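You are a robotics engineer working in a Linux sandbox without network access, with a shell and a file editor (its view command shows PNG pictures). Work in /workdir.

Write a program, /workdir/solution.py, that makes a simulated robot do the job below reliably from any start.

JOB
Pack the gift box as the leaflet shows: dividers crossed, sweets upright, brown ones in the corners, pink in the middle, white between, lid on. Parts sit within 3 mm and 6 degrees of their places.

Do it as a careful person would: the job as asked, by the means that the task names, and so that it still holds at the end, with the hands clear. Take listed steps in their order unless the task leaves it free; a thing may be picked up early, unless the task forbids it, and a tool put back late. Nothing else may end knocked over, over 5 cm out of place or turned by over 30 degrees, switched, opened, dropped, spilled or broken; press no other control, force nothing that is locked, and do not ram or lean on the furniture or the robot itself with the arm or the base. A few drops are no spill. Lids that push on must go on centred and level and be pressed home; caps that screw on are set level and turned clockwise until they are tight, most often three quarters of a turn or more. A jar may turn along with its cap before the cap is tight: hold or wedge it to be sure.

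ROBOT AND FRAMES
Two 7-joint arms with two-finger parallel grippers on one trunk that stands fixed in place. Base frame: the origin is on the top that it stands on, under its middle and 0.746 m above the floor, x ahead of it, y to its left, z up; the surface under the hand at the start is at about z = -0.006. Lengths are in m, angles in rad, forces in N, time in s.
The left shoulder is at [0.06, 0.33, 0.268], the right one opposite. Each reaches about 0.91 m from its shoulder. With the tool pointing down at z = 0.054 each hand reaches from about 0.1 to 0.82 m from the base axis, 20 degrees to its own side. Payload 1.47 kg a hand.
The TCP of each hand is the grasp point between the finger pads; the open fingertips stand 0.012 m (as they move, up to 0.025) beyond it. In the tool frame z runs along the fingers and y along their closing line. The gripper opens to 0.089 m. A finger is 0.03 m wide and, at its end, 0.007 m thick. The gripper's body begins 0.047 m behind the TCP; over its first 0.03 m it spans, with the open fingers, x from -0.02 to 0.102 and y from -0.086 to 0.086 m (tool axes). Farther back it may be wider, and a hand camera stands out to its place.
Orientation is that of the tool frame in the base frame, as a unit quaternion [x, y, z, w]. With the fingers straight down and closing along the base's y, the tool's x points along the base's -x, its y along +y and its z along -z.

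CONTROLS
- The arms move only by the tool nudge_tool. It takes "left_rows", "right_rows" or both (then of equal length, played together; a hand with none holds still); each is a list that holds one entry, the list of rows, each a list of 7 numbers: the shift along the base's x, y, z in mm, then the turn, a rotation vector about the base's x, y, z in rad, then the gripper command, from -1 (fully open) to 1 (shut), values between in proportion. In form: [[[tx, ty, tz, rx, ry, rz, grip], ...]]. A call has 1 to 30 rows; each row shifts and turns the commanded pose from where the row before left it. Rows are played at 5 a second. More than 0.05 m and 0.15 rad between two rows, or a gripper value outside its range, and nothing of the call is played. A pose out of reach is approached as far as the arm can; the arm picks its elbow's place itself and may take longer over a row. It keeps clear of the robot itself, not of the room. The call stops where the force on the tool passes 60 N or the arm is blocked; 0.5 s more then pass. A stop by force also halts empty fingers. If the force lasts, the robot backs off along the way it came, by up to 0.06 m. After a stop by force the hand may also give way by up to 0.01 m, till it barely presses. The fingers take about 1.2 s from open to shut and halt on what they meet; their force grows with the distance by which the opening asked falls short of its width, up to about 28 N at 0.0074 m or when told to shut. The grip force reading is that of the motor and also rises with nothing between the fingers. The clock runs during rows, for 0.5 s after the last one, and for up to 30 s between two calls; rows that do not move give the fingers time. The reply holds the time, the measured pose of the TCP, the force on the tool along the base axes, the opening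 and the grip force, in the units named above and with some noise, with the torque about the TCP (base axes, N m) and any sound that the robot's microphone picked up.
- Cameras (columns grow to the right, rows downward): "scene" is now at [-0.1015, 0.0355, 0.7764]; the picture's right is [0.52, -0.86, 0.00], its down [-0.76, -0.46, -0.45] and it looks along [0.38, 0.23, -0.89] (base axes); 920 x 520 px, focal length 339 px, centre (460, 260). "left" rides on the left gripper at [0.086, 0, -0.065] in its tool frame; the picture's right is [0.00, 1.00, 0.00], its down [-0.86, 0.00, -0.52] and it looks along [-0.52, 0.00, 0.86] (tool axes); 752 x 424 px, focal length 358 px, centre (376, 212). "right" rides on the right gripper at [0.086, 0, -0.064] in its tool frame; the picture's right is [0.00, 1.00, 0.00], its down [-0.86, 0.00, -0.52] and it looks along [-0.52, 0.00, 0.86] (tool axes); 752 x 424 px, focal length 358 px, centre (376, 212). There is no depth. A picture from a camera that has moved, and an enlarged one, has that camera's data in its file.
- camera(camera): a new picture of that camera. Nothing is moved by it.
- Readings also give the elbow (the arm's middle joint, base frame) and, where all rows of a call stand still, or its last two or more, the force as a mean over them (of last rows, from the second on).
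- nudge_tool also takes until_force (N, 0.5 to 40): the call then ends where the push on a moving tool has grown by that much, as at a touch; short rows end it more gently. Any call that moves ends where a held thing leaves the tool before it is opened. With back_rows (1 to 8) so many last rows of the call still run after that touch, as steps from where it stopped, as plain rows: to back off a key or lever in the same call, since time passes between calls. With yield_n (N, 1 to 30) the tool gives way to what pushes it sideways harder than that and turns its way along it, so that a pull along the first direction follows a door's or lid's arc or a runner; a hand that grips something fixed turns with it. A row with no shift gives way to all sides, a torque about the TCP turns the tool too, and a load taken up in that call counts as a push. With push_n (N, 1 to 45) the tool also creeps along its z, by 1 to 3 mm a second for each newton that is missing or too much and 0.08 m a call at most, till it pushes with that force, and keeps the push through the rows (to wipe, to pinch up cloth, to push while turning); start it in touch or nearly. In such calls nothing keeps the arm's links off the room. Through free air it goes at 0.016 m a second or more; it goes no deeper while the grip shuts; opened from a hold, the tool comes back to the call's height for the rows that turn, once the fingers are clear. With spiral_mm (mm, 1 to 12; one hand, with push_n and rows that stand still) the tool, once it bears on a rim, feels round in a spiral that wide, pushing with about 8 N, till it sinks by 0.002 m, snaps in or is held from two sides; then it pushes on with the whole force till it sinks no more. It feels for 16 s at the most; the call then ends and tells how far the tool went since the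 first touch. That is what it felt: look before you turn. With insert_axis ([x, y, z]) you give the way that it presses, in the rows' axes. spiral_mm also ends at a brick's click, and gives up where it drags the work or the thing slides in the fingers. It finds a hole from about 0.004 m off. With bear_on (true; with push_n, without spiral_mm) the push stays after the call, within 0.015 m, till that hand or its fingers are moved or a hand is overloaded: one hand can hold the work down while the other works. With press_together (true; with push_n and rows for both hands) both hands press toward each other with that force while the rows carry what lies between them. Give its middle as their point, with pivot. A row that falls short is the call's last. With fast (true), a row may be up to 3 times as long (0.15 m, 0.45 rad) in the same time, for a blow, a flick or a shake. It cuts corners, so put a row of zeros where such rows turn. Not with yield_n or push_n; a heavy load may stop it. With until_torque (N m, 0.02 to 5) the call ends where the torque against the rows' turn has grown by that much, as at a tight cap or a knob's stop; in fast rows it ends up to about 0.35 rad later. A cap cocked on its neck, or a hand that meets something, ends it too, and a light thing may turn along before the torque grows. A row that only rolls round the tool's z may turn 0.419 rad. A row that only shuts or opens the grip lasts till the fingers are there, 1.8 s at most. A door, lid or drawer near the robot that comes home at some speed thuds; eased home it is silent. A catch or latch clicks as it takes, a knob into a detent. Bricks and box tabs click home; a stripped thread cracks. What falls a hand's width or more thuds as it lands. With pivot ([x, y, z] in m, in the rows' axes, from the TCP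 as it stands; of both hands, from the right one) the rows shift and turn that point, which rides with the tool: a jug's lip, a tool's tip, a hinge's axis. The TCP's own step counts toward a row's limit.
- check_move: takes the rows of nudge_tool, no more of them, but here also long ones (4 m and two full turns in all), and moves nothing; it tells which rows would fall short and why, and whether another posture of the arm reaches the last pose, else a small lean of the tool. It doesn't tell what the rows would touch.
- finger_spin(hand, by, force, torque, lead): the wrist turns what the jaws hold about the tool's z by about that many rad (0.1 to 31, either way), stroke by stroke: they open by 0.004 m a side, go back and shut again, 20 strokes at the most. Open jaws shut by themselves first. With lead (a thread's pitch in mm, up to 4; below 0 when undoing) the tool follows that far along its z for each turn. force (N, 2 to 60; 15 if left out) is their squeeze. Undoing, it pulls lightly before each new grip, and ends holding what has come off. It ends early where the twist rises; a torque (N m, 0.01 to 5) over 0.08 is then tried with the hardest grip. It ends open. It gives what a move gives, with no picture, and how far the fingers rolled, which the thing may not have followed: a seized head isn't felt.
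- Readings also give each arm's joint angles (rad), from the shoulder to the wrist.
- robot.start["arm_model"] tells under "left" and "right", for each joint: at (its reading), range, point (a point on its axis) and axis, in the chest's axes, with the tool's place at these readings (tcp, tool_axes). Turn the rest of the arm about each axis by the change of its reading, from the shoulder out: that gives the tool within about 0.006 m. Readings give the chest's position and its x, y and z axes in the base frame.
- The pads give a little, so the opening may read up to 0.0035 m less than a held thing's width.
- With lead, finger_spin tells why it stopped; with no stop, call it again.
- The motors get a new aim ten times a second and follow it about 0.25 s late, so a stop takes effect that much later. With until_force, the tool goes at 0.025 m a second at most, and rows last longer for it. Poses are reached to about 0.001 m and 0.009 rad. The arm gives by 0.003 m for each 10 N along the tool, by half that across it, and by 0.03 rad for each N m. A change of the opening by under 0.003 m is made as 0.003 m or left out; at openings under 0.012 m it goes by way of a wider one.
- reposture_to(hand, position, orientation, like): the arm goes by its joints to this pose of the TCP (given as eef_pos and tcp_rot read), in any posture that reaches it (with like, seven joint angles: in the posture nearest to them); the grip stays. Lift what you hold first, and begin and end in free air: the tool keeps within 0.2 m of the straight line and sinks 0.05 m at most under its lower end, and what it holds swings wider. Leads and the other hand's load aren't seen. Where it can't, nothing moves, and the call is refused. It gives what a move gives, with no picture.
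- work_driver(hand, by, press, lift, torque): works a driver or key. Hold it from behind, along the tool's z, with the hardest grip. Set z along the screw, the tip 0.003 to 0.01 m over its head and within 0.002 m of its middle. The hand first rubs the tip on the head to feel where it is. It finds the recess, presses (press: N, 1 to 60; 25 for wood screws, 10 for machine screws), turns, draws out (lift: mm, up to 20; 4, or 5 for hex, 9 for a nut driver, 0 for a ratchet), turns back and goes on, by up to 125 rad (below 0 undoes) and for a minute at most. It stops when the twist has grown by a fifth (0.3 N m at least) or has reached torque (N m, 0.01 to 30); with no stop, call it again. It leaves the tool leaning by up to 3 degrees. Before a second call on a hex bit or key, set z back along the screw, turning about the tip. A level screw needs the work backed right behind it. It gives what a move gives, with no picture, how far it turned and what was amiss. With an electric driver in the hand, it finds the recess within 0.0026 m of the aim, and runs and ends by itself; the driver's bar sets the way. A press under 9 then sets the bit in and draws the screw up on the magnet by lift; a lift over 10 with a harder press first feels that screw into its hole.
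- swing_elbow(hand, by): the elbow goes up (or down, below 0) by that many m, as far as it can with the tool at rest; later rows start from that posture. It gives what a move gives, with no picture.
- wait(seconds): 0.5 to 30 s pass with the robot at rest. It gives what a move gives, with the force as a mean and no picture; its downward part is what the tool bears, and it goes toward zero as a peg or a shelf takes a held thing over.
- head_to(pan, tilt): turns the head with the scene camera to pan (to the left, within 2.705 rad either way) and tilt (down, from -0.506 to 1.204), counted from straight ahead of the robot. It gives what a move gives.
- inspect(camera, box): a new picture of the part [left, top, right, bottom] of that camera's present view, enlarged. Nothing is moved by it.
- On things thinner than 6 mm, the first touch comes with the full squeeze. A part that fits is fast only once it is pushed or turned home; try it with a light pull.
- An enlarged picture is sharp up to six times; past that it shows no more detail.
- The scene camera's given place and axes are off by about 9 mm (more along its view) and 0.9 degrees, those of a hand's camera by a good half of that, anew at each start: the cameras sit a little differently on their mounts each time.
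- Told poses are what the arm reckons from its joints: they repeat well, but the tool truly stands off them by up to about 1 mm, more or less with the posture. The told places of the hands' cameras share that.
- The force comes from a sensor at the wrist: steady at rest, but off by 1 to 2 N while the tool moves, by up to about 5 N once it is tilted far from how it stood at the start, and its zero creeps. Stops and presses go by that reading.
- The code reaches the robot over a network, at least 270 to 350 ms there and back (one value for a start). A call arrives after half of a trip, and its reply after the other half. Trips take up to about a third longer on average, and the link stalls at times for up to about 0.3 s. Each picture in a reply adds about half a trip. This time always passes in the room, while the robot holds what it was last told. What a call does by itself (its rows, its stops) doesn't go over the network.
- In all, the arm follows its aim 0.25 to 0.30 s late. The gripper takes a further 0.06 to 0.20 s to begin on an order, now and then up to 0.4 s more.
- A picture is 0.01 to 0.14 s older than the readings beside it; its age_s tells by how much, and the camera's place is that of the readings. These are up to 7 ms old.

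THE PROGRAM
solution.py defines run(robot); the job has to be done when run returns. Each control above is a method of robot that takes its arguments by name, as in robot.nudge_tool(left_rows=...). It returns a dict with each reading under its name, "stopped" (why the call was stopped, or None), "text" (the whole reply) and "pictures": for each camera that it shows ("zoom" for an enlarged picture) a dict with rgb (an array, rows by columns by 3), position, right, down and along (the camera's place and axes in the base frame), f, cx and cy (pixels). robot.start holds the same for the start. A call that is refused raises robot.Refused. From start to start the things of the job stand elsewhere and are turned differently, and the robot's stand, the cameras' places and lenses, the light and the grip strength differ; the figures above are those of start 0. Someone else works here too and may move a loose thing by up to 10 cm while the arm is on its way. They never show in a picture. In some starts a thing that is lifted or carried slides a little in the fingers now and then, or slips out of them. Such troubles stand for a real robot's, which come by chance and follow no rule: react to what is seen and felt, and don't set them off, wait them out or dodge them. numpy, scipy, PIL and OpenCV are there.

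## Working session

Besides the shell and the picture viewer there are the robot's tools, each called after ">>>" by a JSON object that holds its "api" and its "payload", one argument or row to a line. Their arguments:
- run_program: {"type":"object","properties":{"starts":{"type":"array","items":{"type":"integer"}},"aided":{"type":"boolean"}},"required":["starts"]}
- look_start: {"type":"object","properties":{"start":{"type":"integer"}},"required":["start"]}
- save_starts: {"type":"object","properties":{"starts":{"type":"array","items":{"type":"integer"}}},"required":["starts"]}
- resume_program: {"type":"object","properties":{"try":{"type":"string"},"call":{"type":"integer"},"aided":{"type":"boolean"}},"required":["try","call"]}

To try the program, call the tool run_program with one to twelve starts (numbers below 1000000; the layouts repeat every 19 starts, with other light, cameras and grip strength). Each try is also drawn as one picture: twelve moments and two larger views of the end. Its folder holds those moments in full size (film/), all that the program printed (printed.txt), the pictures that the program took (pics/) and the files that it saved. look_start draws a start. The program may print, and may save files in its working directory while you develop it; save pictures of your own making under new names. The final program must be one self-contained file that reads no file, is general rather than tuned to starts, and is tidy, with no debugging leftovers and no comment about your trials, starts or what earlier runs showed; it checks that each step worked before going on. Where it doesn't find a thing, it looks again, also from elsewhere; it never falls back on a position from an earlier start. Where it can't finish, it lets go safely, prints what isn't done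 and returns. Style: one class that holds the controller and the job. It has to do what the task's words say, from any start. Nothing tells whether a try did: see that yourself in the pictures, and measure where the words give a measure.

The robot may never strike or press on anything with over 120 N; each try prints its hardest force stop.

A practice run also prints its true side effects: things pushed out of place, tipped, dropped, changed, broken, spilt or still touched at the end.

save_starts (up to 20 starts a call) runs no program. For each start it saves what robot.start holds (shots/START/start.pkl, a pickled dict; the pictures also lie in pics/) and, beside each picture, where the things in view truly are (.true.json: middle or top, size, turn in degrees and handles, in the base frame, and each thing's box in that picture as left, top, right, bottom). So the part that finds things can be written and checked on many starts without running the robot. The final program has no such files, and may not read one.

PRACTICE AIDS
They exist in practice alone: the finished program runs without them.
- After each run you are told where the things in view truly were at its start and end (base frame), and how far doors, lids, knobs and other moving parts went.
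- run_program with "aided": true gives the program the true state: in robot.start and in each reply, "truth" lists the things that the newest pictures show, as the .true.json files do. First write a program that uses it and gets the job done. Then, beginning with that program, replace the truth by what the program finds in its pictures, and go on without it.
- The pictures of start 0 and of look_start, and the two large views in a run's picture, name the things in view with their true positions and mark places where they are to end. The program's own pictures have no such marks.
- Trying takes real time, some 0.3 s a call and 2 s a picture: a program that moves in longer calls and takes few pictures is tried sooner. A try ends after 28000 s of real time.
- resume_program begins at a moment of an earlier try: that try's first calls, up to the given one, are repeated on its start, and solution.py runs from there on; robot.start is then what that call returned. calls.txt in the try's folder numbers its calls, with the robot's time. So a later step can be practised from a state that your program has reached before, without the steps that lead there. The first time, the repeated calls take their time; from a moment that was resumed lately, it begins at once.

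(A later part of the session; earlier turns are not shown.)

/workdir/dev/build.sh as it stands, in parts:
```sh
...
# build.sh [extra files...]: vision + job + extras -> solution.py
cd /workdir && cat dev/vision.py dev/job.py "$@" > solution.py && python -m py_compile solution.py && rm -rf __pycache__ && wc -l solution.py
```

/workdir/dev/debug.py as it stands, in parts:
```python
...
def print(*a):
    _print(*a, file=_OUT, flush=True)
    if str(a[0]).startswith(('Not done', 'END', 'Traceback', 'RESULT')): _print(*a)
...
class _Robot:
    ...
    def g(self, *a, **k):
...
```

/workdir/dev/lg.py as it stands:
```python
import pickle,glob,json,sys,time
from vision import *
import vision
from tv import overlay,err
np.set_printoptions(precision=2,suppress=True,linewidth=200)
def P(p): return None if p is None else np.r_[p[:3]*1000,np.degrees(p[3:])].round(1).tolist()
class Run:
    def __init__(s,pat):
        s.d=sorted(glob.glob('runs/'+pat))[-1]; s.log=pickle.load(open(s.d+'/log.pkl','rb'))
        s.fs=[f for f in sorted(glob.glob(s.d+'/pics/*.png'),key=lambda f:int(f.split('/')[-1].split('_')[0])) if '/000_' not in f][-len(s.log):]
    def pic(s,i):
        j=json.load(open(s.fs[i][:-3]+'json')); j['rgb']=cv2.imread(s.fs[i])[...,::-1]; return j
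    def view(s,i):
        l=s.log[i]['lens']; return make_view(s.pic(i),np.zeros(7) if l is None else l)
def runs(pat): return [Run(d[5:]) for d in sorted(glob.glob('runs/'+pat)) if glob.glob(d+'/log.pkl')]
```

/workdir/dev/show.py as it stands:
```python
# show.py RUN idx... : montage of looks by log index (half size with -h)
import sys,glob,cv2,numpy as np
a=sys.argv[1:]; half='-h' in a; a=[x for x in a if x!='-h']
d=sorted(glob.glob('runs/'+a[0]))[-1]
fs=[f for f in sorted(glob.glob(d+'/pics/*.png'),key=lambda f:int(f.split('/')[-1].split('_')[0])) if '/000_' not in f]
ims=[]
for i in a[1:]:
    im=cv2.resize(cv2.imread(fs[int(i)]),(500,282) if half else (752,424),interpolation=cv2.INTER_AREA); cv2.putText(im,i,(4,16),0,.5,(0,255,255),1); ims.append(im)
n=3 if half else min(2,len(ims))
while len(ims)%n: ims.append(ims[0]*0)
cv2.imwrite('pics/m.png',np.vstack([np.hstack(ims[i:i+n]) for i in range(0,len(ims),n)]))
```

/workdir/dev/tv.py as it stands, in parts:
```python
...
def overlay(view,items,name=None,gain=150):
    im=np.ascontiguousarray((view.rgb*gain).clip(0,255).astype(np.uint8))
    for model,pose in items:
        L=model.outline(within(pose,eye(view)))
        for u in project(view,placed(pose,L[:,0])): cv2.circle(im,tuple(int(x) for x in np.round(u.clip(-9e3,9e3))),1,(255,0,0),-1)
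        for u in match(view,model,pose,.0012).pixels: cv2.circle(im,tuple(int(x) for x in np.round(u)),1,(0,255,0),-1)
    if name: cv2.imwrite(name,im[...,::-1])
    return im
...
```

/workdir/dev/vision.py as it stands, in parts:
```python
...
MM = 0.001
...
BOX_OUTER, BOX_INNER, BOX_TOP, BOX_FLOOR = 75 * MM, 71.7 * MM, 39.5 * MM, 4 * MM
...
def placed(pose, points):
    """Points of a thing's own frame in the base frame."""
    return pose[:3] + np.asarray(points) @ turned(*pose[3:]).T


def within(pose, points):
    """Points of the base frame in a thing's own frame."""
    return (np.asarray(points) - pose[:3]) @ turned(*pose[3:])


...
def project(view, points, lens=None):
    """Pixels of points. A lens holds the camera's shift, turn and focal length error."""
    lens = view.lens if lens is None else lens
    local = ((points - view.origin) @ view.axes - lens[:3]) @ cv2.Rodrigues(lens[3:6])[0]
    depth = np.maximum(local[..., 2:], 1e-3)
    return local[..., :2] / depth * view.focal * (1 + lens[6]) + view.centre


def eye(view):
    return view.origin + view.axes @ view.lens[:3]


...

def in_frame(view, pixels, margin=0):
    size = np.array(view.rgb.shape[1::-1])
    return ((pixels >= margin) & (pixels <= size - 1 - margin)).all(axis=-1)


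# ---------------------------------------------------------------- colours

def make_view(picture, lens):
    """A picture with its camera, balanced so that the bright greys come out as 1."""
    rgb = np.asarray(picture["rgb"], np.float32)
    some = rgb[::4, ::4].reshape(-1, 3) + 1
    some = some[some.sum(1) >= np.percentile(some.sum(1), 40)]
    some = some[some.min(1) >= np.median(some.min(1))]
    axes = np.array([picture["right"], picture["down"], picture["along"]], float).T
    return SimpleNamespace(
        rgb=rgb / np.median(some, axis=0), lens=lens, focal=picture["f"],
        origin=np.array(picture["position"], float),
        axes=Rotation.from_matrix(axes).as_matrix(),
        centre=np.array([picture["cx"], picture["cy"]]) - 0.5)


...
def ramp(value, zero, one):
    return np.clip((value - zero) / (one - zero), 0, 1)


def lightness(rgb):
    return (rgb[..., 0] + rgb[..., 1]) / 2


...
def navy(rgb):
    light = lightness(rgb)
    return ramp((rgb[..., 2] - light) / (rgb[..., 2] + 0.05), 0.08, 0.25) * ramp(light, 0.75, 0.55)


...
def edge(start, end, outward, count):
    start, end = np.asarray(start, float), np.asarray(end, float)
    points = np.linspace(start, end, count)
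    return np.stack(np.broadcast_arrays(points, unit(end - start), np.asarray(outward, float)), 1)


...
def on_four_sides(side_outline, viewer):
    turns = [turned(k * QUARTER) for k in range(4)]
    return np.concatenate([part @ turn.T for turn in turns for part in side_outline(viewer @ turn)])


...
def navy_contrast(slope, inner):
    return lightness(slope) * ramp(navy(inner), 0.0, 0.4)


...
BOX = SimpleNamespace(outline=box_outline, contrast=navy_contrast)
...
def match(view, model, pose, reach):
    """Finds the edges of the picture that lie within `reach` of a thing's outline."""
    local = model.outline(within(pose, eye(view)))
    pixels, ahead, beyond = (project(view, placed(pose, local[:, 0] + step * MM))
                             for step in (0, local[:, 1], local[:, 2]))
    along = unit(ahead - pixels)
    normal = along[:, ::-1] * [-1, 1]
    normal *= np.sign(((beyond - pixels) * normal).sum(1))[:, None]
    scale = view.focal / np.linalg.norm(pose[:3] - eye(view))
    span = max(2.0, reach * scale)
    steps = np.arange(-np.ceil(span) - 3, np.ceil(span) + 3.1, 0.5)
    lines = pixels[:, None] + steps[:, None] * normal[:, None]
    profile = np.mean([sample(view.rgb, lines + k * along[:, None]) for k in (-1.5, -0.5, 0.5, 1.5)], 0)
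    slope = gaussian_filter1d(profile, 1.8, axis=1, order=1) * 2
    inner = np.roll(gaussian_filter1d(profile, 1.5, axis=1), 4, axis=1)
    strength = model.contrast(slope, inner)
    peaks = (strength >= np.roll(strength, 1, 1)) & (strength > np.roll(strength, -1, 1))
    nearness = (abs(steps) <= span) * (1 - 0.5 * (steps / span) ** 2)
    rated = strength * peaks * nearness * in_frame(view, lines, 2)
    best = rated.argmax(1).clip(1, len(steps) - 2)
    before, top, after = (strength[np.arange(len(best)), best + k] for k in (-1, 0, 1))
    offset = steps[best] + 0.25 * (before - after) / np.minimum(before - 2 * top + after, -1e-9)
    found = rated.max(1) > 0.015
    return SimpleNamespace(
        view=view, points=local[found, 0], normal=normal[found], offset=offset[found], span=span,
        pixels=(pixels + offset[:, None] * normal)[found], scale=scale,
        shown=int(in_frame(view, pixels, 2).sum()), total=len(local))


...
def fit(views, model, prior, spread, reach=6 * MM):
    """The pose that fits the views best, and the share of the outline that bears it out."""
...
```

>>> {"api": "run_program", "payload": {
  "starts": [5],
  "aided": true
}}

```text
start 5: the program ran to its end; ended at 677 s after 381 calls; force stops 0; side effects: none; picture: runs/009_start5/film.png
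truly, at the start (base frame, m): gift box middle [0.308, 0.05, 0.019], turned -94.0 degrees; gold divider middle [0.34, 0.218, 0.016], turned -70.0 degrees; gold divider middle [0.382, 0.233, 0.016], turned -70.0 degrees; gold divider middle [0.424, 0.249, 0.016], turned -70.0 degrees; gold divider middle [0.466, 0.264, 0.016], turned -70.0 degrees; chocolate sweet middle [0.199, -0.195, 0.019], turned 159.0 degrees; chocolate sweet middle [0.215, -0.257, 0.019], turned -154.0 degrees; chocolate sweet middle [0.23, -0.319, 0.019], turned -107.0 degrees; chocolate sweet middle [0.261, -0.179, 0.019], turned -60.0 degrees; coconut sweet middle [0.277, -0.241, 0.019], turned -13.0 degrees; coconut sweet middle [0.292, -0.303, 0.019], turned 34.0 degrees; coconut sweet middle [0.323, -0.164, 0.019], turned 81.0 degrees; coconut sweet middle [0.339, -0.226, 0.019], turned 128.0 degrees; strawberry sweet middle [0.354, -0.288, 0.019], turned 175.0 degrees; gift box lid middle [0.463, 0.485, 0.02], turned -20.0 degrees; leaflet middle [0.578, -0.094, 0.132], turned -89.0 degrees
truly, at the end (base frame, m): gift box middle [0.309, 0.049, 0.019], turned -94.0 degrees; gold divider middle [0.285, 0.051, 0.014], turned -94.0 degrees; gold divider middle [0.333, 0.048, 0.014], turned -94.0 degrees; gold divider middle [0.31, 0.074, 0.014], turned -4.0 degrees; gold divider middle [0.307, 0.025, 0.014], turned -4.0 degrees; chocolate sweet middle [0.36, 0.094, 0.019], turned -159.0 degrees; chocolate sweet middle [0.214, -0.257, 0.019], turned -153.0 degrees; chocolate sweet middle [0.23, -0.319, 0.019], turned -107.0 degrees; chocolate sweet middle [0.261, -0.179, 0.019], turned -60.0 degrees; coconut sweet middle [0.357, 0.046, 0.019], turned 29.0 degrees; coconut sweet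 middle [0.304, 0.0, 0.019], turned 31.0 degrees; coconut sweet middle [0.262, 0.053, 0.019], turned 77.0 degrees; coconut sweet middle [0.312, 0.097, 0.019], turned 125.0 degrees; strawberry sweet middle [0.309, 0.05, 0.019], turned -143.0 degrees; gift box lid middle [0.463, 0.485, 0.02], turned -20.0 degrees; spiked wheel middle [0.196, -0.952, 0.006], turned -27.0 degrees
RESULT pink (0, 0) 0.014 0.0298 [0.72 0.53] 1.0
RESULT white (0, 1) 0.0165 0.0292 [-0.47 -0.35] 0.85
RESULT white (1, 0) 0.018 0.0286 [0.49 0.05] 1.0
RESULT white (-1, 0) 0.014 0.0298 [0.22 0.32] 0.8833333333333333
RESULT white (0, -1) 0.018 0.0286 [-1.36 -1.31] 1.0
RESULT brown (1, 1) 0.014 0.0298 [-0.26  0.26] 0.7833333333333333
Not done: brown sweet, brown sweet, brown sweet, lid
END t 676.7 calls 381
```

```bash
cd /workdir && grep -v "look\|>> find\|>> home\|>> pick\|>> insert\|measure_box" runs/009_start5/debug.txt | sed 's/, 0.0, 0.0\]/]/g; s/,//g' | tail -n +8 | grep -v settle; grep settle runs/009_start5/debug.txt | tr -d '[],' | awk '{for(i=2;i<=7;i++){s[i]+=$i*$i; if($i*$i>m[i])m[i]=$i*$i};n++}END{for(i=2;i<=7;i++)printf "%.2f/%.1f ",sqrt(s[i]/n),sqrt(m[i])}'
```

```text
    fit insert_divider DIV [-0.6 -0.6 0.9 -0.1 0.2 0.0] d [-0.1 -0.6 0.0 -0.1 0.2 0.0] 0.82
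    fit insert_divider DIV [0.1 -0.2 0.9 -0.1 0.1 0.0] d [-0.1 -0.2 0.0 -0.1 0.2 0.0] 0.82
   touch call 54 [0.4 -0.2 2.5] [-0.1 0.2 0.0] [0.02 0.0 0.01]
short -0.475904158024296 [-0.1 0.2 0.0]
>> pack_divider [True] call 57 t 122.3
  plan left [345.1 210.7 15.6 289.4] [0.0 0.0 0.0 0.0] [-24.0 0.0 15.0 270.0]
    fit insert_divider DIV [-0.3 -0.3 -1.6 -0.2 0.1 0.0] d [-0.1 -0.3 0.0 -0.2 0.3 0.0] 0.83
    fit insert_divider DIV [-0.0 -0.3 -1.6 -0.1 0.3 0.0] d [-0.1 -0.3 0.0 -0.1 0.4 0.0] 0.81
   touch call 82 [0.3 0.1 3.3] [-0.5 -0.3 -0.7] [0.04 -0.08 0.01]
short 0.3100065846900445 [-0.5 -0.3 -0.7]
>> pack_divider [False] call 85 t 174.5
  plan left [472.7 255.7 15.6 289.6] [0.0 0.0 0.0 0.0] [0.0 -24.0 15.0 0.0]
    fit insert_divider DIV [0.6 -0.9 0.1 0.0 0.3 0.0] d [0.0 -0.9 0.0 0.0 0.4 0.0] 0.69
    fit insert_divider DIV [0.5 -0.5 0.1 0.0 0.4 0.0] d [-0.1 -0.5 0.0 0.0 0.5 0.0] 0.68
   touch call 113 [-0.2 -0.6 3.2] [-0.4 0.2 0.7] [0.02 0.01 -0.01]
short 0.21923847511587208 [-0.4 0.2 0.7]
>> pack_divider [False] call 116 t 236.9
  plan left [430.1 240.6 15.6 289.8] [0.0 0.0 0.0 0.0] [0.0 24.0 15.0 0.0]
    fit insert_divider DIV [-0.0 -0.5 -1.8 -0.0 0.3 0.0] d [-0.1 -0.5 0.0 -0.0 0.5 0.0] 0.58
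    fit insert_divider DIV [0.0 -0.4 -1.8 0.0 0.3 0.0] d [-0.1 -0.4 0.0 0.0 0.6 0.0] 0.56
short -0.49482661690619134 [-0.5 0.5 2.5]
>> pack_sweet ['pink' (0 0)] call 146 t 299.2
  plan right [354.1 -294.2 19.5 315.0] [0.0 0.0 -2.6 0.0] [0.0 0.0 20.6 0.0]
grip 0.014 0.0298 0.0304 0.6
    fit pack_sweet pink [1.2 -0.2 1.8 0.2 -0.0 0.0] d [1.5 -0.2 -0.9 0.0] 0.78
    fit pack_sweet pink [0.7 -0.1 1.6 0.2 -0.0 0.0] d [0.9 -0.1 -1.1 0.0] 0.82
release 0.0304 1.1 [0.1 0.4 0.6]
    fit pack_sweet pink [0.7 0.5 20.6 0.0] d [0.7 0.5 0.0 0.0] 1.0
RESULT pink (0 0) 0.014 0.0298 [0.72 0.53] 1.0
>> pack_sweet ['white' (0 1)] call 174 t 340.0
  plan right [338.7 -232.2 19.5 90.0] [0.0 0.0 -0.1 180.0] [0.0 48.0 20.6 90.0]
grip 0.0165 0.0292 0.0299 1.6
    fit pack_sweet white [-0.6 0.1 0.9 180.0 0.0 -0.0] d [-0.4 0.1 0.6 0.0] 0.73
    fit pack_sweet white [-0.5 0.3 0.9 180.0 0.0 -0.0] d [-0.3 0.3 0.7 0.0] 0.7
release 0.0299 1.2 [0.6 0.3 0.5]
    fit pack_sweet white [-0.5 47.7 20.6 90.0] d [-0.5 -0.3 0.0 0.0] 0.85
RESULT white (0 1) 0.0165 0.0292 [-0.47 -0.35] 0.85
>> pack_sweet ['white' (1 0)] call 204 t 386.2
  plan right [277.1 -247.4 19.5 315.0] [0.0 0.0 1.4 0.0] [48.0 0.0 20.6 0.0]
grip 0.018 0.0286 0.0296 1.6
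    fit pack_sweet white [0.3 -0.2 -0.8 -0.2 0.0 -0.0] d [0.2 -0.2 0.2 0.0] 0.73
    fit pack_sweet white [0.3 -0.2 -0.7 -0.2 0.0 -0.0] d [0.1 -0.2 0.4 0.0] 0.78
release 0.0296 1.6 [0.1 0.4 0.4]
    fit pack_sweet white [48.5 0.1 20.6 0.0] d [0.5 0.1 0.0 0.0] 1.0
RESULT white (1 0) 0.018 0.0286 [0.49 0.05] 1.0
>> pack_sweet ['white' (-1 0)] call 238 t 437.8
  plan left [323.8 -170.2 19.5 180.0] [0.0 0.0 -2.6 180.0] [-48.0 0.0 20.6 180.0]
grip 0.014 0.0298 0.0308 1.9
    fit pack_sweet white [-0.4 -0.7 3.2 -179.8 -0.0 0.0] d [-0.2 -0.7 0.5 0.0] 0.7
   SHORT call 259 left [260.9 53.2 42.0 -3.8] [260.0 53.0 44.9 -4.1 -0.1 -0.1]
    fit pack_sweet white [-0.8 -0.4 3.0 -179.8 -0.0 0.0] d [-0.6 -0.4 0.3 0.0] 0.58
release 0.0308 2.5 [-0.2 -0.2 -0.8]
    fit pack_sweet white [-47.8 0.3 20.6 180.0] d [0.2 0.3 0.0 0.0] 0.88
RESULT white (-1 0) 0.014 0.0298 [0.22 0.32] 0.8833333333333333
>> pack_sweet ['white' (0 -1)] call 267 t 485.1
  plan right [292.0 -309.2 19.5 270.0] [0.0 0.0 -0.1 0.0] [0.0 -48.0 20.6 -90.0]
   SHORT call 272 right [292.0 -309.2 73.6 -90.0] [291.4 -308.3 76.6 -90.0 -0.0 -0.2]
<< FAILED home_in call 272
<< FAILED pack_sweet call 272
>> pack_sweet ['white' (0 -1)] call 272 t 498.5
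  plan right [292.1 -309.2 19.5 270.0] [0.0 0.0 1.4 0.0] [0.0 -48.0 20.6 -90.0]
grip 0.018 0.0286 0.0292 1.2
    fit pack_sweet white [0.4 0.3 -0.7 -0.3 -0.0 0.0] d [-0.1 0.3 0.5 0.0] 0.82
    fit pack_sweet white [0.9 0.2 -1.0 -0.3 -0.0 0.0] d [0.4 0.2 0.2 0.0] 0.67
release 0.0292 2.1 [0.2 0.5 1.1]
    fit pack_sweet white [-1.4 -49.3 20.6 -90.0] d [-1.4 -1.3 0.0 0.0] 1.0
RESULT white (0 -1) 0.018 0.0286 [-1.36 -1.31] 1.0
>> pack_sweet ['brown' (1 1)] call 304 t 543.3
  plan left [199.9 -200.5 19.5 0.0] [-9.0 0.0 -2.6 0.0] [48.0 48.0 20.6 45.0]
grip 0.014 0.0298 0.0308 2.0
    fit pack_sweet brown [9.2 -0.4 2.6 -0.3 -0.0 -0.0] d [-0.1 -0.4 -0.1 0.0] 0.82
    fit pack_sweet brown [8.9 -0.1 2.7 -0.3 -0.0 -0.0] d [-0.4 -0.1 -0.0 0.0] 0.82
release 0.0308 2.0 [0.3 -0.2 -0.6]
    fit pack_sweet brown [47.7 48.3 20.6 45.0] d [-0.3 0.3 0.0 0.0] 0.78
RESULT brown (1 1) 0.014 0.0298 [-0.26  0.26] 0.7833333333333333
>> pack_sweet ['brown' (-1 1)] call 337 t 597.2
  plan right [215.0 -262.4 19.5 135.0] [-9.0 0.0 -0.1 180.0] [-48.0 48.0 20.6 135.0]
grip 0.0165 0.0292 0.0292 0.1
    fit pack_sweet brown [-9.3 0.9 -0.3 179.7] d [0.3 0.9 -0.1 0.0] 0.53
<< FAILED pack_sweet call 355
>> pack_sweet ['brown' (-1 1)] call 355 t 627.0
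  plan right [215.0 -262.3 19.5 135.0] [-9.0 0.0 1.4 180.0] [-48.0 48.0 20.6 135.0]
grip 0.018 0.0286 0.0292 0.0
    fit pack_sweet brown [-7.8 0.9 -1.2 179.4] d [0.4 0.9 -0.2 0.0] 0.45
<< FAILED pack_sweet call 378
Not done: brown sweet brown sweet brown sweet lid
   SHORT call 381 right [180.0 -640.0 200.0 -114.6] [180.1 -641.2 197.2 -114.0]
END t 676.7 calls 381
0.33/0.8 0.29/0.9 0.39/1.2 0.28/0.8 0.11/0.3 0.14/0.3 
```

```bash
cd /workdir && grep -n "look\|measure_box" runs/009_start5/debug.txt | sed 's/, 0.0, 0.0\]/]/g; s/,//g' | tail -33 | head -23; grep measure_box runs/009_start5/debug.txt | tr -d '[],' | awk '{printf "%s/%s/%s/%s(%s) ",$4,$5,$6,$7,$17}'
```

```text
233:   look 83 call 299 right pack_sweet
235:   look 84 call 304 right pack_sweet
236:    fit measure_box BOX [309.0 49.0 -0.4 -3.5] d [0.2 0.4 0.9 -0.0] 0.76
241:   look 85 call 307 scene survey
244:   look 86 call 311 left home_in
245:   look 87 call 313 left home_in
247:   look 88 call 318 left pack_sweet
249:   look 89 call 320 left pack_sweet
250:   look 90 call 323 left pack_sweet
251:    fit measure_box BOX [308.4 49.1 -1.4 -3.6] d [-0.6 0.0 0.0 -0.1] 0.74
254:   look 91 call 327 left pack_sweet
255:    fit measure_box BOX [308.2 49.2 -1.5 -3.6] d [-0.1 0.1 -0.1 0.0] 0.64
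258:   look 92 call 332 left pack_sweet
260:   look 93 call 337 left pack_sweet
261:    fit measure_box BOX [308.5 49.0 -1.4 -3.6] d [0.3 -0.2 -0.0 -0.0] 0.75
266:   look 94 call 340 scene survey
269:   look 95 call 343 right home_in
270:   look 96 call 345 right home_in
272:   look 97 call 347 right pack_sweet
274:   look 98 call 349 right pack_sweet
275:   look 99 call 352 right pack_sweet
276:    fit measure_box BOX [309.0 49.2 -0.1 -3.5] d [0.4 0.2 1.3 0.1] 0.39
279:   look 100 call 355 right pack_sweet
306.9/49.8/-1.0/-3.7(0.77) 307.1/49.4/-0.9/-3.7(0.73) 307.2/49.6/-1.4/-3.7(0.76) 307.4/49.4/-1.2/-3.7(0.72) 307.9/49.3/-1.3/-3.7(0.59) 308.1/49.5/-1.3/-3.7(0.59) 308.1/48.9/-1.3/-3.7(0.62) 308.2/49.0/-1.2/-3.6(0.58) 310.1/49.1/-0.5/-3.5(0.61) 310.5/49.0/-1.0/-3.5(0.59) 308.9/49.0/-0.6/-3.5(0.62) 309.3/48.6/-0.5/-3.5(0.58) 309.1/48.8/-0.5/-3.5(0.55) 309.0/48.4/-0.3/-3.5(0.56) 308.9/49.0/-0.6/-3.5(0.75) 309.3/49.0/-0.6/-3.5(0.66) 308.9/48.9/-0.7/-3.5(0.78) 307.9/49.3/-1.3/-3.6(0.46) 307.9/49.3/-1.3/-3.6(0.41) 309.3/49.1/-1.5/-3.6(0.46) 308.9/49.0/-0.5/-3.5(0.75) 308.8/48.6/-0.7/-3.5(0.64) 309.0/49.0/-0.4/-3.5(0.76) 308.4/49.1/-1.4/-3.6(0.74) 308.2/49.2/-1.5/-3.6(0.64) 308.5/49.0/-1.4/-3.6(0.75) 309.0/49.2/-0.1/-3.5(0.39) 306.4/49.1/-0.3/-3.5(0.32) 308.9/49.2/-0.0/-3.6(0.36) 306.7/49.3/-0.3/-3.5(0.3) 
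```

```bash
cd /workdir && python dev/show.py 009_start5 89 92 93 98 99 100
```

```text
(no output)
```

View /workdir/pics/m.png

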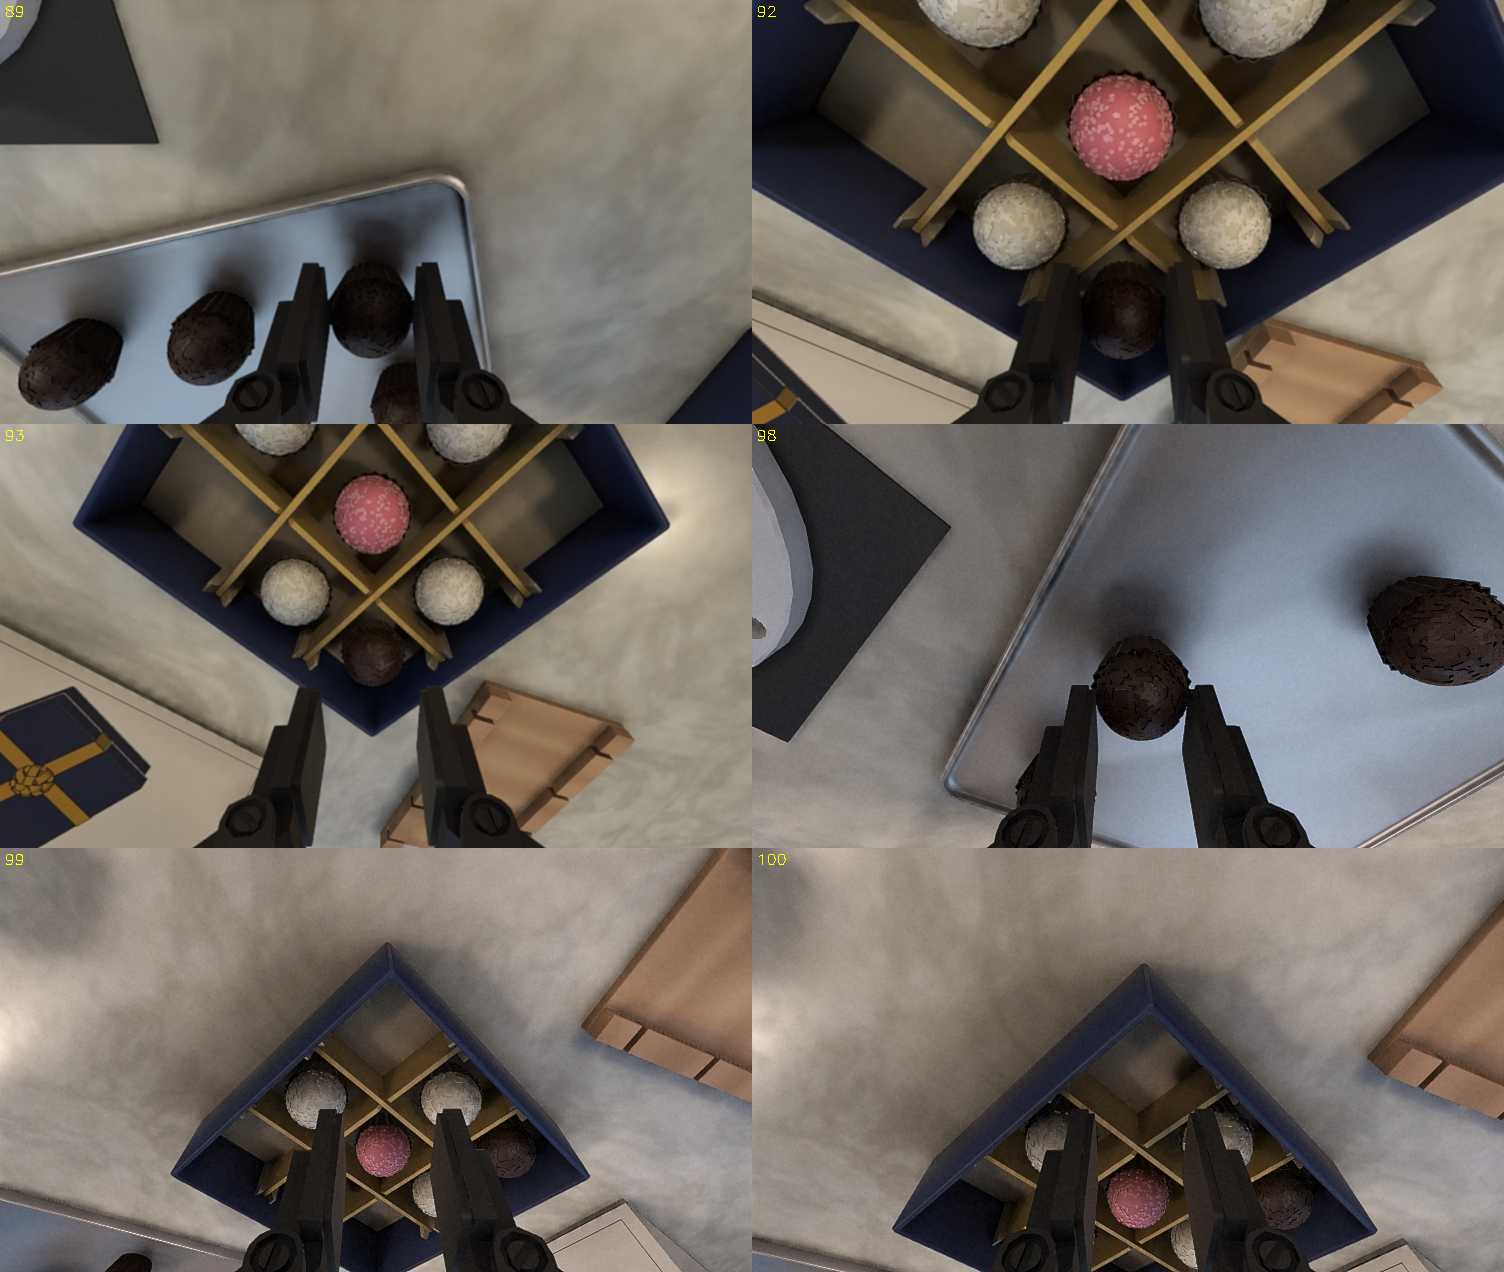

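```bash
cd /workdir && python - <<'E'
s=open('dev/vision.py').read()
a=s.index('def in_frame'); b=s.index('# ---------------------------------------------------------------- colours')
s=s[:a]+'''def in_sight(view, pixels):
    """Which pixels lie within the picture and are not hidden by the fingers."""
    column, row = np.moveaxis(pixels.round().clip(0, np.array(view.clear.shape[::-1]) - 1).astype(int), -1, 0)
    return view.clear[row, column] > 0


def hide_fingers(view, hand, opening):
    """Marks what the fingers of the hand that carries the camera hide."""
    shortfall = np.interp(opening / MM, [30, 45, 60, 89], [0, 1.5, 4, 13])
    for way, (half, thickness, start) in product((-1, 1), ((16.5, 8, 1), (11, 16, 8), (12, 22, 32))):
        corners = product((-half, half), way * (opening / MM / 2 + np.array([-0.5, thickness])),
                          shortfall + np.array([start, 65]))
        pixels = project(view, placed(hand, np.array(list(corners)) * MM))
        cv2.fillConvexPoly(view.clear, cv2.convexHull(pixels.round().astype(np.int32)), 0)


'''+s[b:]
s=s.replace("in_frame(view, lines, 2)","in_sight(view, lines)").replace("in_frame(view, pixels, 2)","in_sight(view, pixels)").replace("in_frame(","in_sight(")
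s=s.replace('''        origin=np.array(picture["position"], float),''','''        clear=np.pad(np.ones(np.array(rgb.shape[:2]) - 4, np.uint8), 2),
        origin=np.array(picture["position"], float),''')
s=s.replace("return lightness(slope) * ramp(navy(inner), 0.0, 0.4)","return (2 * slope[..., 0] - 1.2 * slope[..., 2]) * ramp(navy(inner), 0.0, 0.4)")
open('dev/vision.py','w').write(s)
s=open('dev/lg.py').read()
s=s.replace("l=s.log[i]['lens']; return make_view(s.pic(i),np.zeros(7) if l is None else l)","""e=s.log[i]; l=e['lens']; v=make_view(s.pic(i),np.zeros(7) if l is None else l)
        if l is not None: hide_fingers(v,e['hand'],e['opening'])
        return v""")
open('dev/lg.py','w').write(s)
s=open('dev/tv.py').read()
s=s.replace("    for model,pose in items:","    im[view.clear==0,1]+=60\n    for model,pose in items:")
open('dev/tv.py','w').write(s)
E
cat > dev/q.py <<'E'
from lg import *
r=Run('009_start5'); ims=[]
for i,e in enumerate(r.log):
    for name,prior,res,o,ax in e.get('fits',[]):
        if name=='BOX':
            v=r.view(i); p,sh=fit([v],BOX,prior,[5 * MM, 5 * MM, 0.5 * MM, 0.05, 0, 0],.004); print(i,e['cam'][0],*P(p)[:4],round(sh,2),end=' | ')
            if i in(91,100,12,71): ims.append(overlay(v,[(BOX,p)],gain=200))
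ims+=[ims[0]]*(4-len(ims))
cv2.imwrite('pics/m.png',np.vstack([np.hstack(ims[:2]),np.hstack(ims[2:4])])[...,::-1])
E
python dev/q.py
```

```text
11 l 307.0 49.7 -1.1 -3.7 0.85 | 12 l 307.2 49.5 -0.9 -3.7 0.82 | 19 l 307.2 49.7 -1.5 -3.7 0.82 | 20 l 307.4 49.4 -1.2 -3.7 0.86 | 27 l 307.9 49.3 -1.3 -3.7 0.66 | 28 l 308.1 49.5 -1.3 -3.7 0.68 | 35 l 308.0 48.9 -1.4 -3.7 0.67 | 36 l 308.1 49.0 -1.2 -3.6 0.66 | 44 r 308.8 49.2 -0.5 -3.5 0.65 | 45 r 310.6 49.0 -1.0 -3.5 0.67 | 47 r 308.9 49.0 -0.7 -3.5 0.69 | 53 r 309.3 48.6 -0.5 -3.5 0.73 | 54 r 309.1 48.7 -0.5 -3.5 0.68 | 56 r 309.0 48.3 -0.4 -3.5 0.72 | 62 r 309.0 49.0 -0.6 -3.5 0.77 | 63 r 309.3 49.0 -0.7 -3.5 0.66 | 65 r 308.9 48.9 -0.7 -3.5 0.81 | 71 l 309.2 49.3 -1.5 -3.5 0.58 | 72 l 307.9 49.3 -1.3 -3.6 0.5 | 74 l 308.3 49.1 -1.4 -3.6 0.55 | 81 r 308.9 49.0 -0.5 -3.5 0.77 | 82 r 308.8 48.6 -0.7 -3.5 0.65 | 84 r 309.0 49.0 -0.4 -3.5 0.79 | 90 l 308.4 49.1 -1.4 -3.6 0.76 | 91 l 308.2 49.2 -1.5 -3.6 0.65 | 93 l 308.5 49.0 -1.4 -3.6 0.75 | 99 r 308.7 49.3 0.1 -3.7 0.57 | 100 r 308.7 49.8 0.1 -3.4 0.41 | 106 r 308.9 49.0 -0.0 -3.6 0.49 | 107 r 308.7 49.5 0.1 -3.7 0.44 | 
```

View /workdir/pics/m.png

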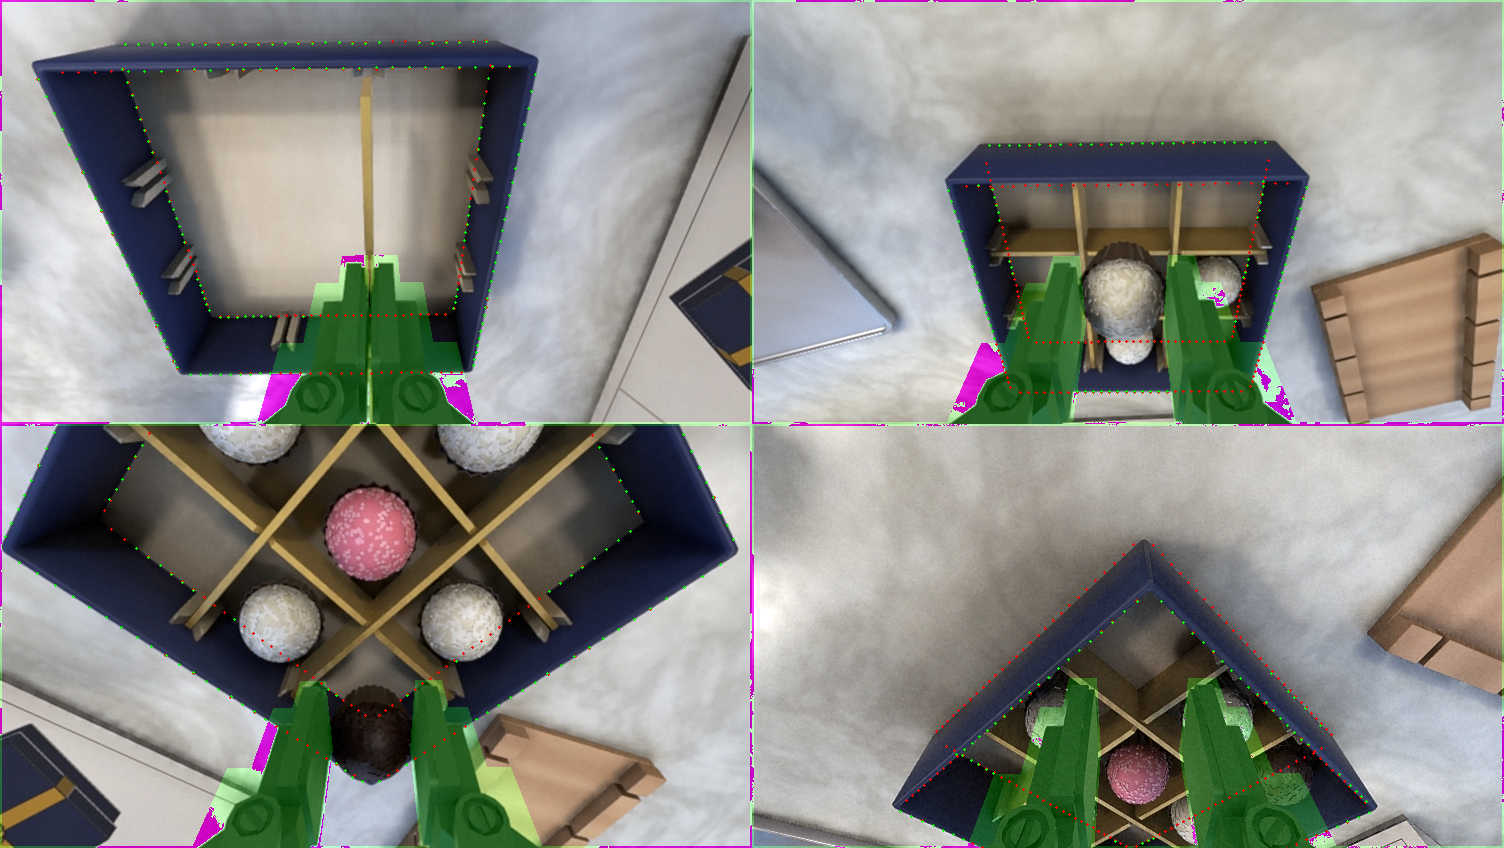

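```bash
cd /workdir && cat > dev/q.py <<'E'
from lg import *
r=Run('009_start5')
def model(which):
    def outline(viewer):
        def line(half, z, way): return edge([half, -0.8 * half, z], [half, 0.8 * half, z], [way, 0, 0], 28)
        def side(v):
            o=[]
            if 'foot' in which and v[0]>BOX_OUTER: o.append(line(BOX_OUTER,0,1))
            if 'top' in which and v[0]<=BOX_OUTER: o.append(line(BOX_OUTER,BOX_TOP,1))
            if 'rim' in which and v[0]>BOX_INNER: o.append(line(BOX_INNER,BOX_TOP,-1))
            if 'floor' in which and v[0]<=BOX_INNER: o.append(line(BOX_INNER,BOX_FLOOR,-1))
            return o
        return on_four_sides(side,viewer)
    return SimpleNamespace(outline=outline,contrast=navy_contrast)
D={k:[] for k in('foot','top','rim','floor')}
for i,e in enumerate(r.log):
    for name,prior,res,o,ax in e.get('fits',[]):
        if name=='BOX':
            v=r.view(i); g=res.copy(); g[2]=-.0013 if e['cam']=='left' else -.0006
            p,sh=fit([v],model(['top','floor','rim']),g,[5 * MM, 5 * MM, 0.2 * MM, 0.05, 0, 0],.003)
            for k in D:
                try: m=match(v,model([k]),p,.003)
                except ValueError: continue
                w=within(p,eye(v))
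                for ax in(0,1):
                  for sg in(1,-1):
                    s=m.points[:,ax]*sg>.07
                    if s.sum()<8: continue
                    d=np.zeros(3); d[ax]=sg*MM
                    per=((project(v,placed(p,m.points[s]+d))-project(v,placed(p,m.points[s])))*m.normal[s]).sum(1)
                    D[k].append(((w[ax]*sg-abs(m.points[s][0,ax]))/(w[2]-m.points[s][0,2]),np.median(m.offset[s]/per),e['cam']=='left'))
for k,a in D.items():
    a=np.array(a); print(k,len(a),np.polyfit(a[:,0],a[:,1],1), np.std(a[:,1]))
    if k in('foot','rim'): print(a[a[:,0].argsort()].T)
E
python dev/q.py; python - <<'E'
import cv2,glob,numpy as np
fs=[f for f in sorted(glob.glob('/workdir/runs/009_start5/pics/*.png')) if '/000_' not in f]
a=cv2.imread(fs[100])[100:200,330:470]; b=cv2.imread(fs[71])[120:220,180:320]
cv2.imwrite('/workdir/pics/m.png',cv2.resize(np.hstack([a,b]),None,fx=4,fy=4,interpolation=cv2.INTER_CUBIC))
E
```

```text
foot 22 [-0.22 -1.18] 0.5194180294088457
[[ 0.05  0.06  0.07  0.09  0.09  0.09  0.1   0.1   0.1   0.1   0.11  0.12  0.13  0.15  0.16  0.19  0.35  0.35  0.37  0.37  0.42  0.45]
 [-1.19 -1.36 -1.66 -0.49 -1.77 -0.4  -1.93 -0.47 -0.58 -1.91 -2.   -0.75 -1.5  -0.89 -0.75 -1.72 -0.84 -0.95 -1.61 -1.54 -0.92 -1.66]
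 [ 0.    0.    0.    1.    1.    1.    1.    1.    1.    1.    1.    0.    0.    0.    0.    0.    0.    0.    1.    1.    0.    1.  ]]
top 74 [-0.43 -0.33] 0.1917990764340912
rim 25 [-0.02  0.04] 0.036696883907909775
[[ 0.09  0.1   0.13  0.14  0.14  0.14  0.15  0.16  0.17  0.17  0.18  0.19  0.2   0.25  0.26  0.28  0.29  0.35  0.36  0.49  0.49  0.5   0.51  0.64  0.67]
 [ 0.03  0.02  0.    0.05  0.01  0.04  0.02  0.03  0.04  0.02  0.03  0.16  0.07  0.1   0.09  0.01 -0.    0.01 -0.    0.07  0.03  0.04  0.05  0.03 -0.  ]
 [ 0.    0.    0.    1.    1.    1.    1.    1.    1.    1.    1.    0.    0.    0.    0.    0.    0.    0.    0.    0.    0.    1.    1.    0.    1.  ]]
floor 63 [-0.67 -0.22] 0.19709183473647482
```

View /workdir/pics/m.png

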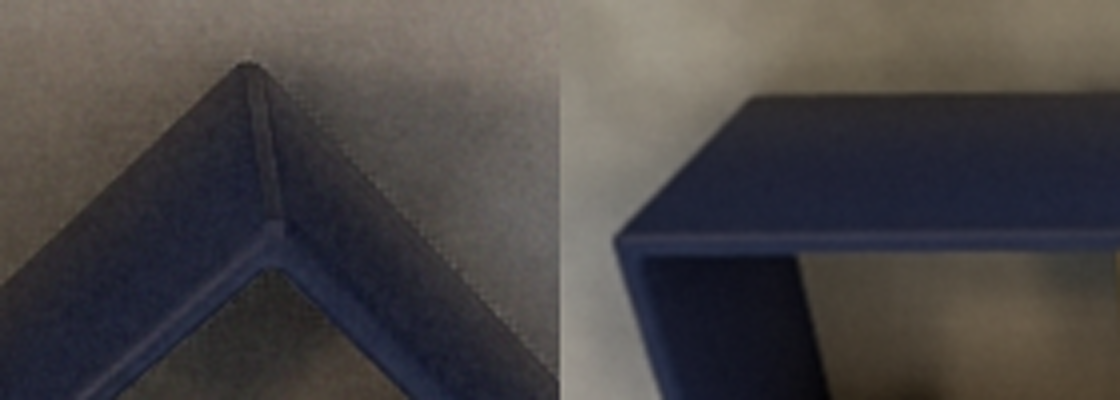

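```bash
cd /workdir && python - <<'E'
s=open('dev/q.py').read()
s=s.replace("model(['top','floor','rim'])","model(['top','floor','foot'])").replace("e['cam']=='left'))","e['cam']=='left',(ax+1)*sg))")
s=s.replace("contrast=navy_contrast","contrast=lambda sl,inn:(2*sl[...,0]-1.2*sl[...,2])*ramp(lightness(inn),.75,.55)")
s=s[:s.index('for k,a in D.items')]+'''for k,a in D.items():
    a=np.array(a)
    for w in(1,-1,2,-2):
        b=a[a[:,3]==w]
        if len(b): print(k,w,len(b),b[:,0].mean().round(2),b[:,1].mean().round(2),b[:,1].std().round(2), np.polyfit(b[:,0],b[:,1],1) if len(b)>3 else '')
'''
open('dev/q.py','w').write(s)
E
python dev/q.py
```

```text
foot -1 14 0.19 0.01 0.03 [-0.13  0.04]
foot 2 11 0.19 0.02 0.02 [-0.05  0.02]
top 1 27 -1.05 -0.05 0.19 [0.16 0.12]
top -1 10 -0.63 -0.01 0.04 [0.16 0.08]
top 2 16 -0.68 -0.03 0.03 [0.08 0.03]
top -2 22 -0.91 0.0 0.08 [-0.11 -0.09]
rim -1 13 0.3 0.38 0.35 [1.15 0.04]
rim 2 11 0.29 0.53 0.21 [1.2  0.18]
floor 1 21 -0.68 0.12 0.19 [0.04 0.15]
floor -1 10 -0.46 0.08 0.15 [-0.95 -0.35]
floor 2 16 -0.5 0.1 0.08 [-0.31 -0.05]
floor -2 26 -0.77 0.14 0.14 [-0.14  0.04]
```

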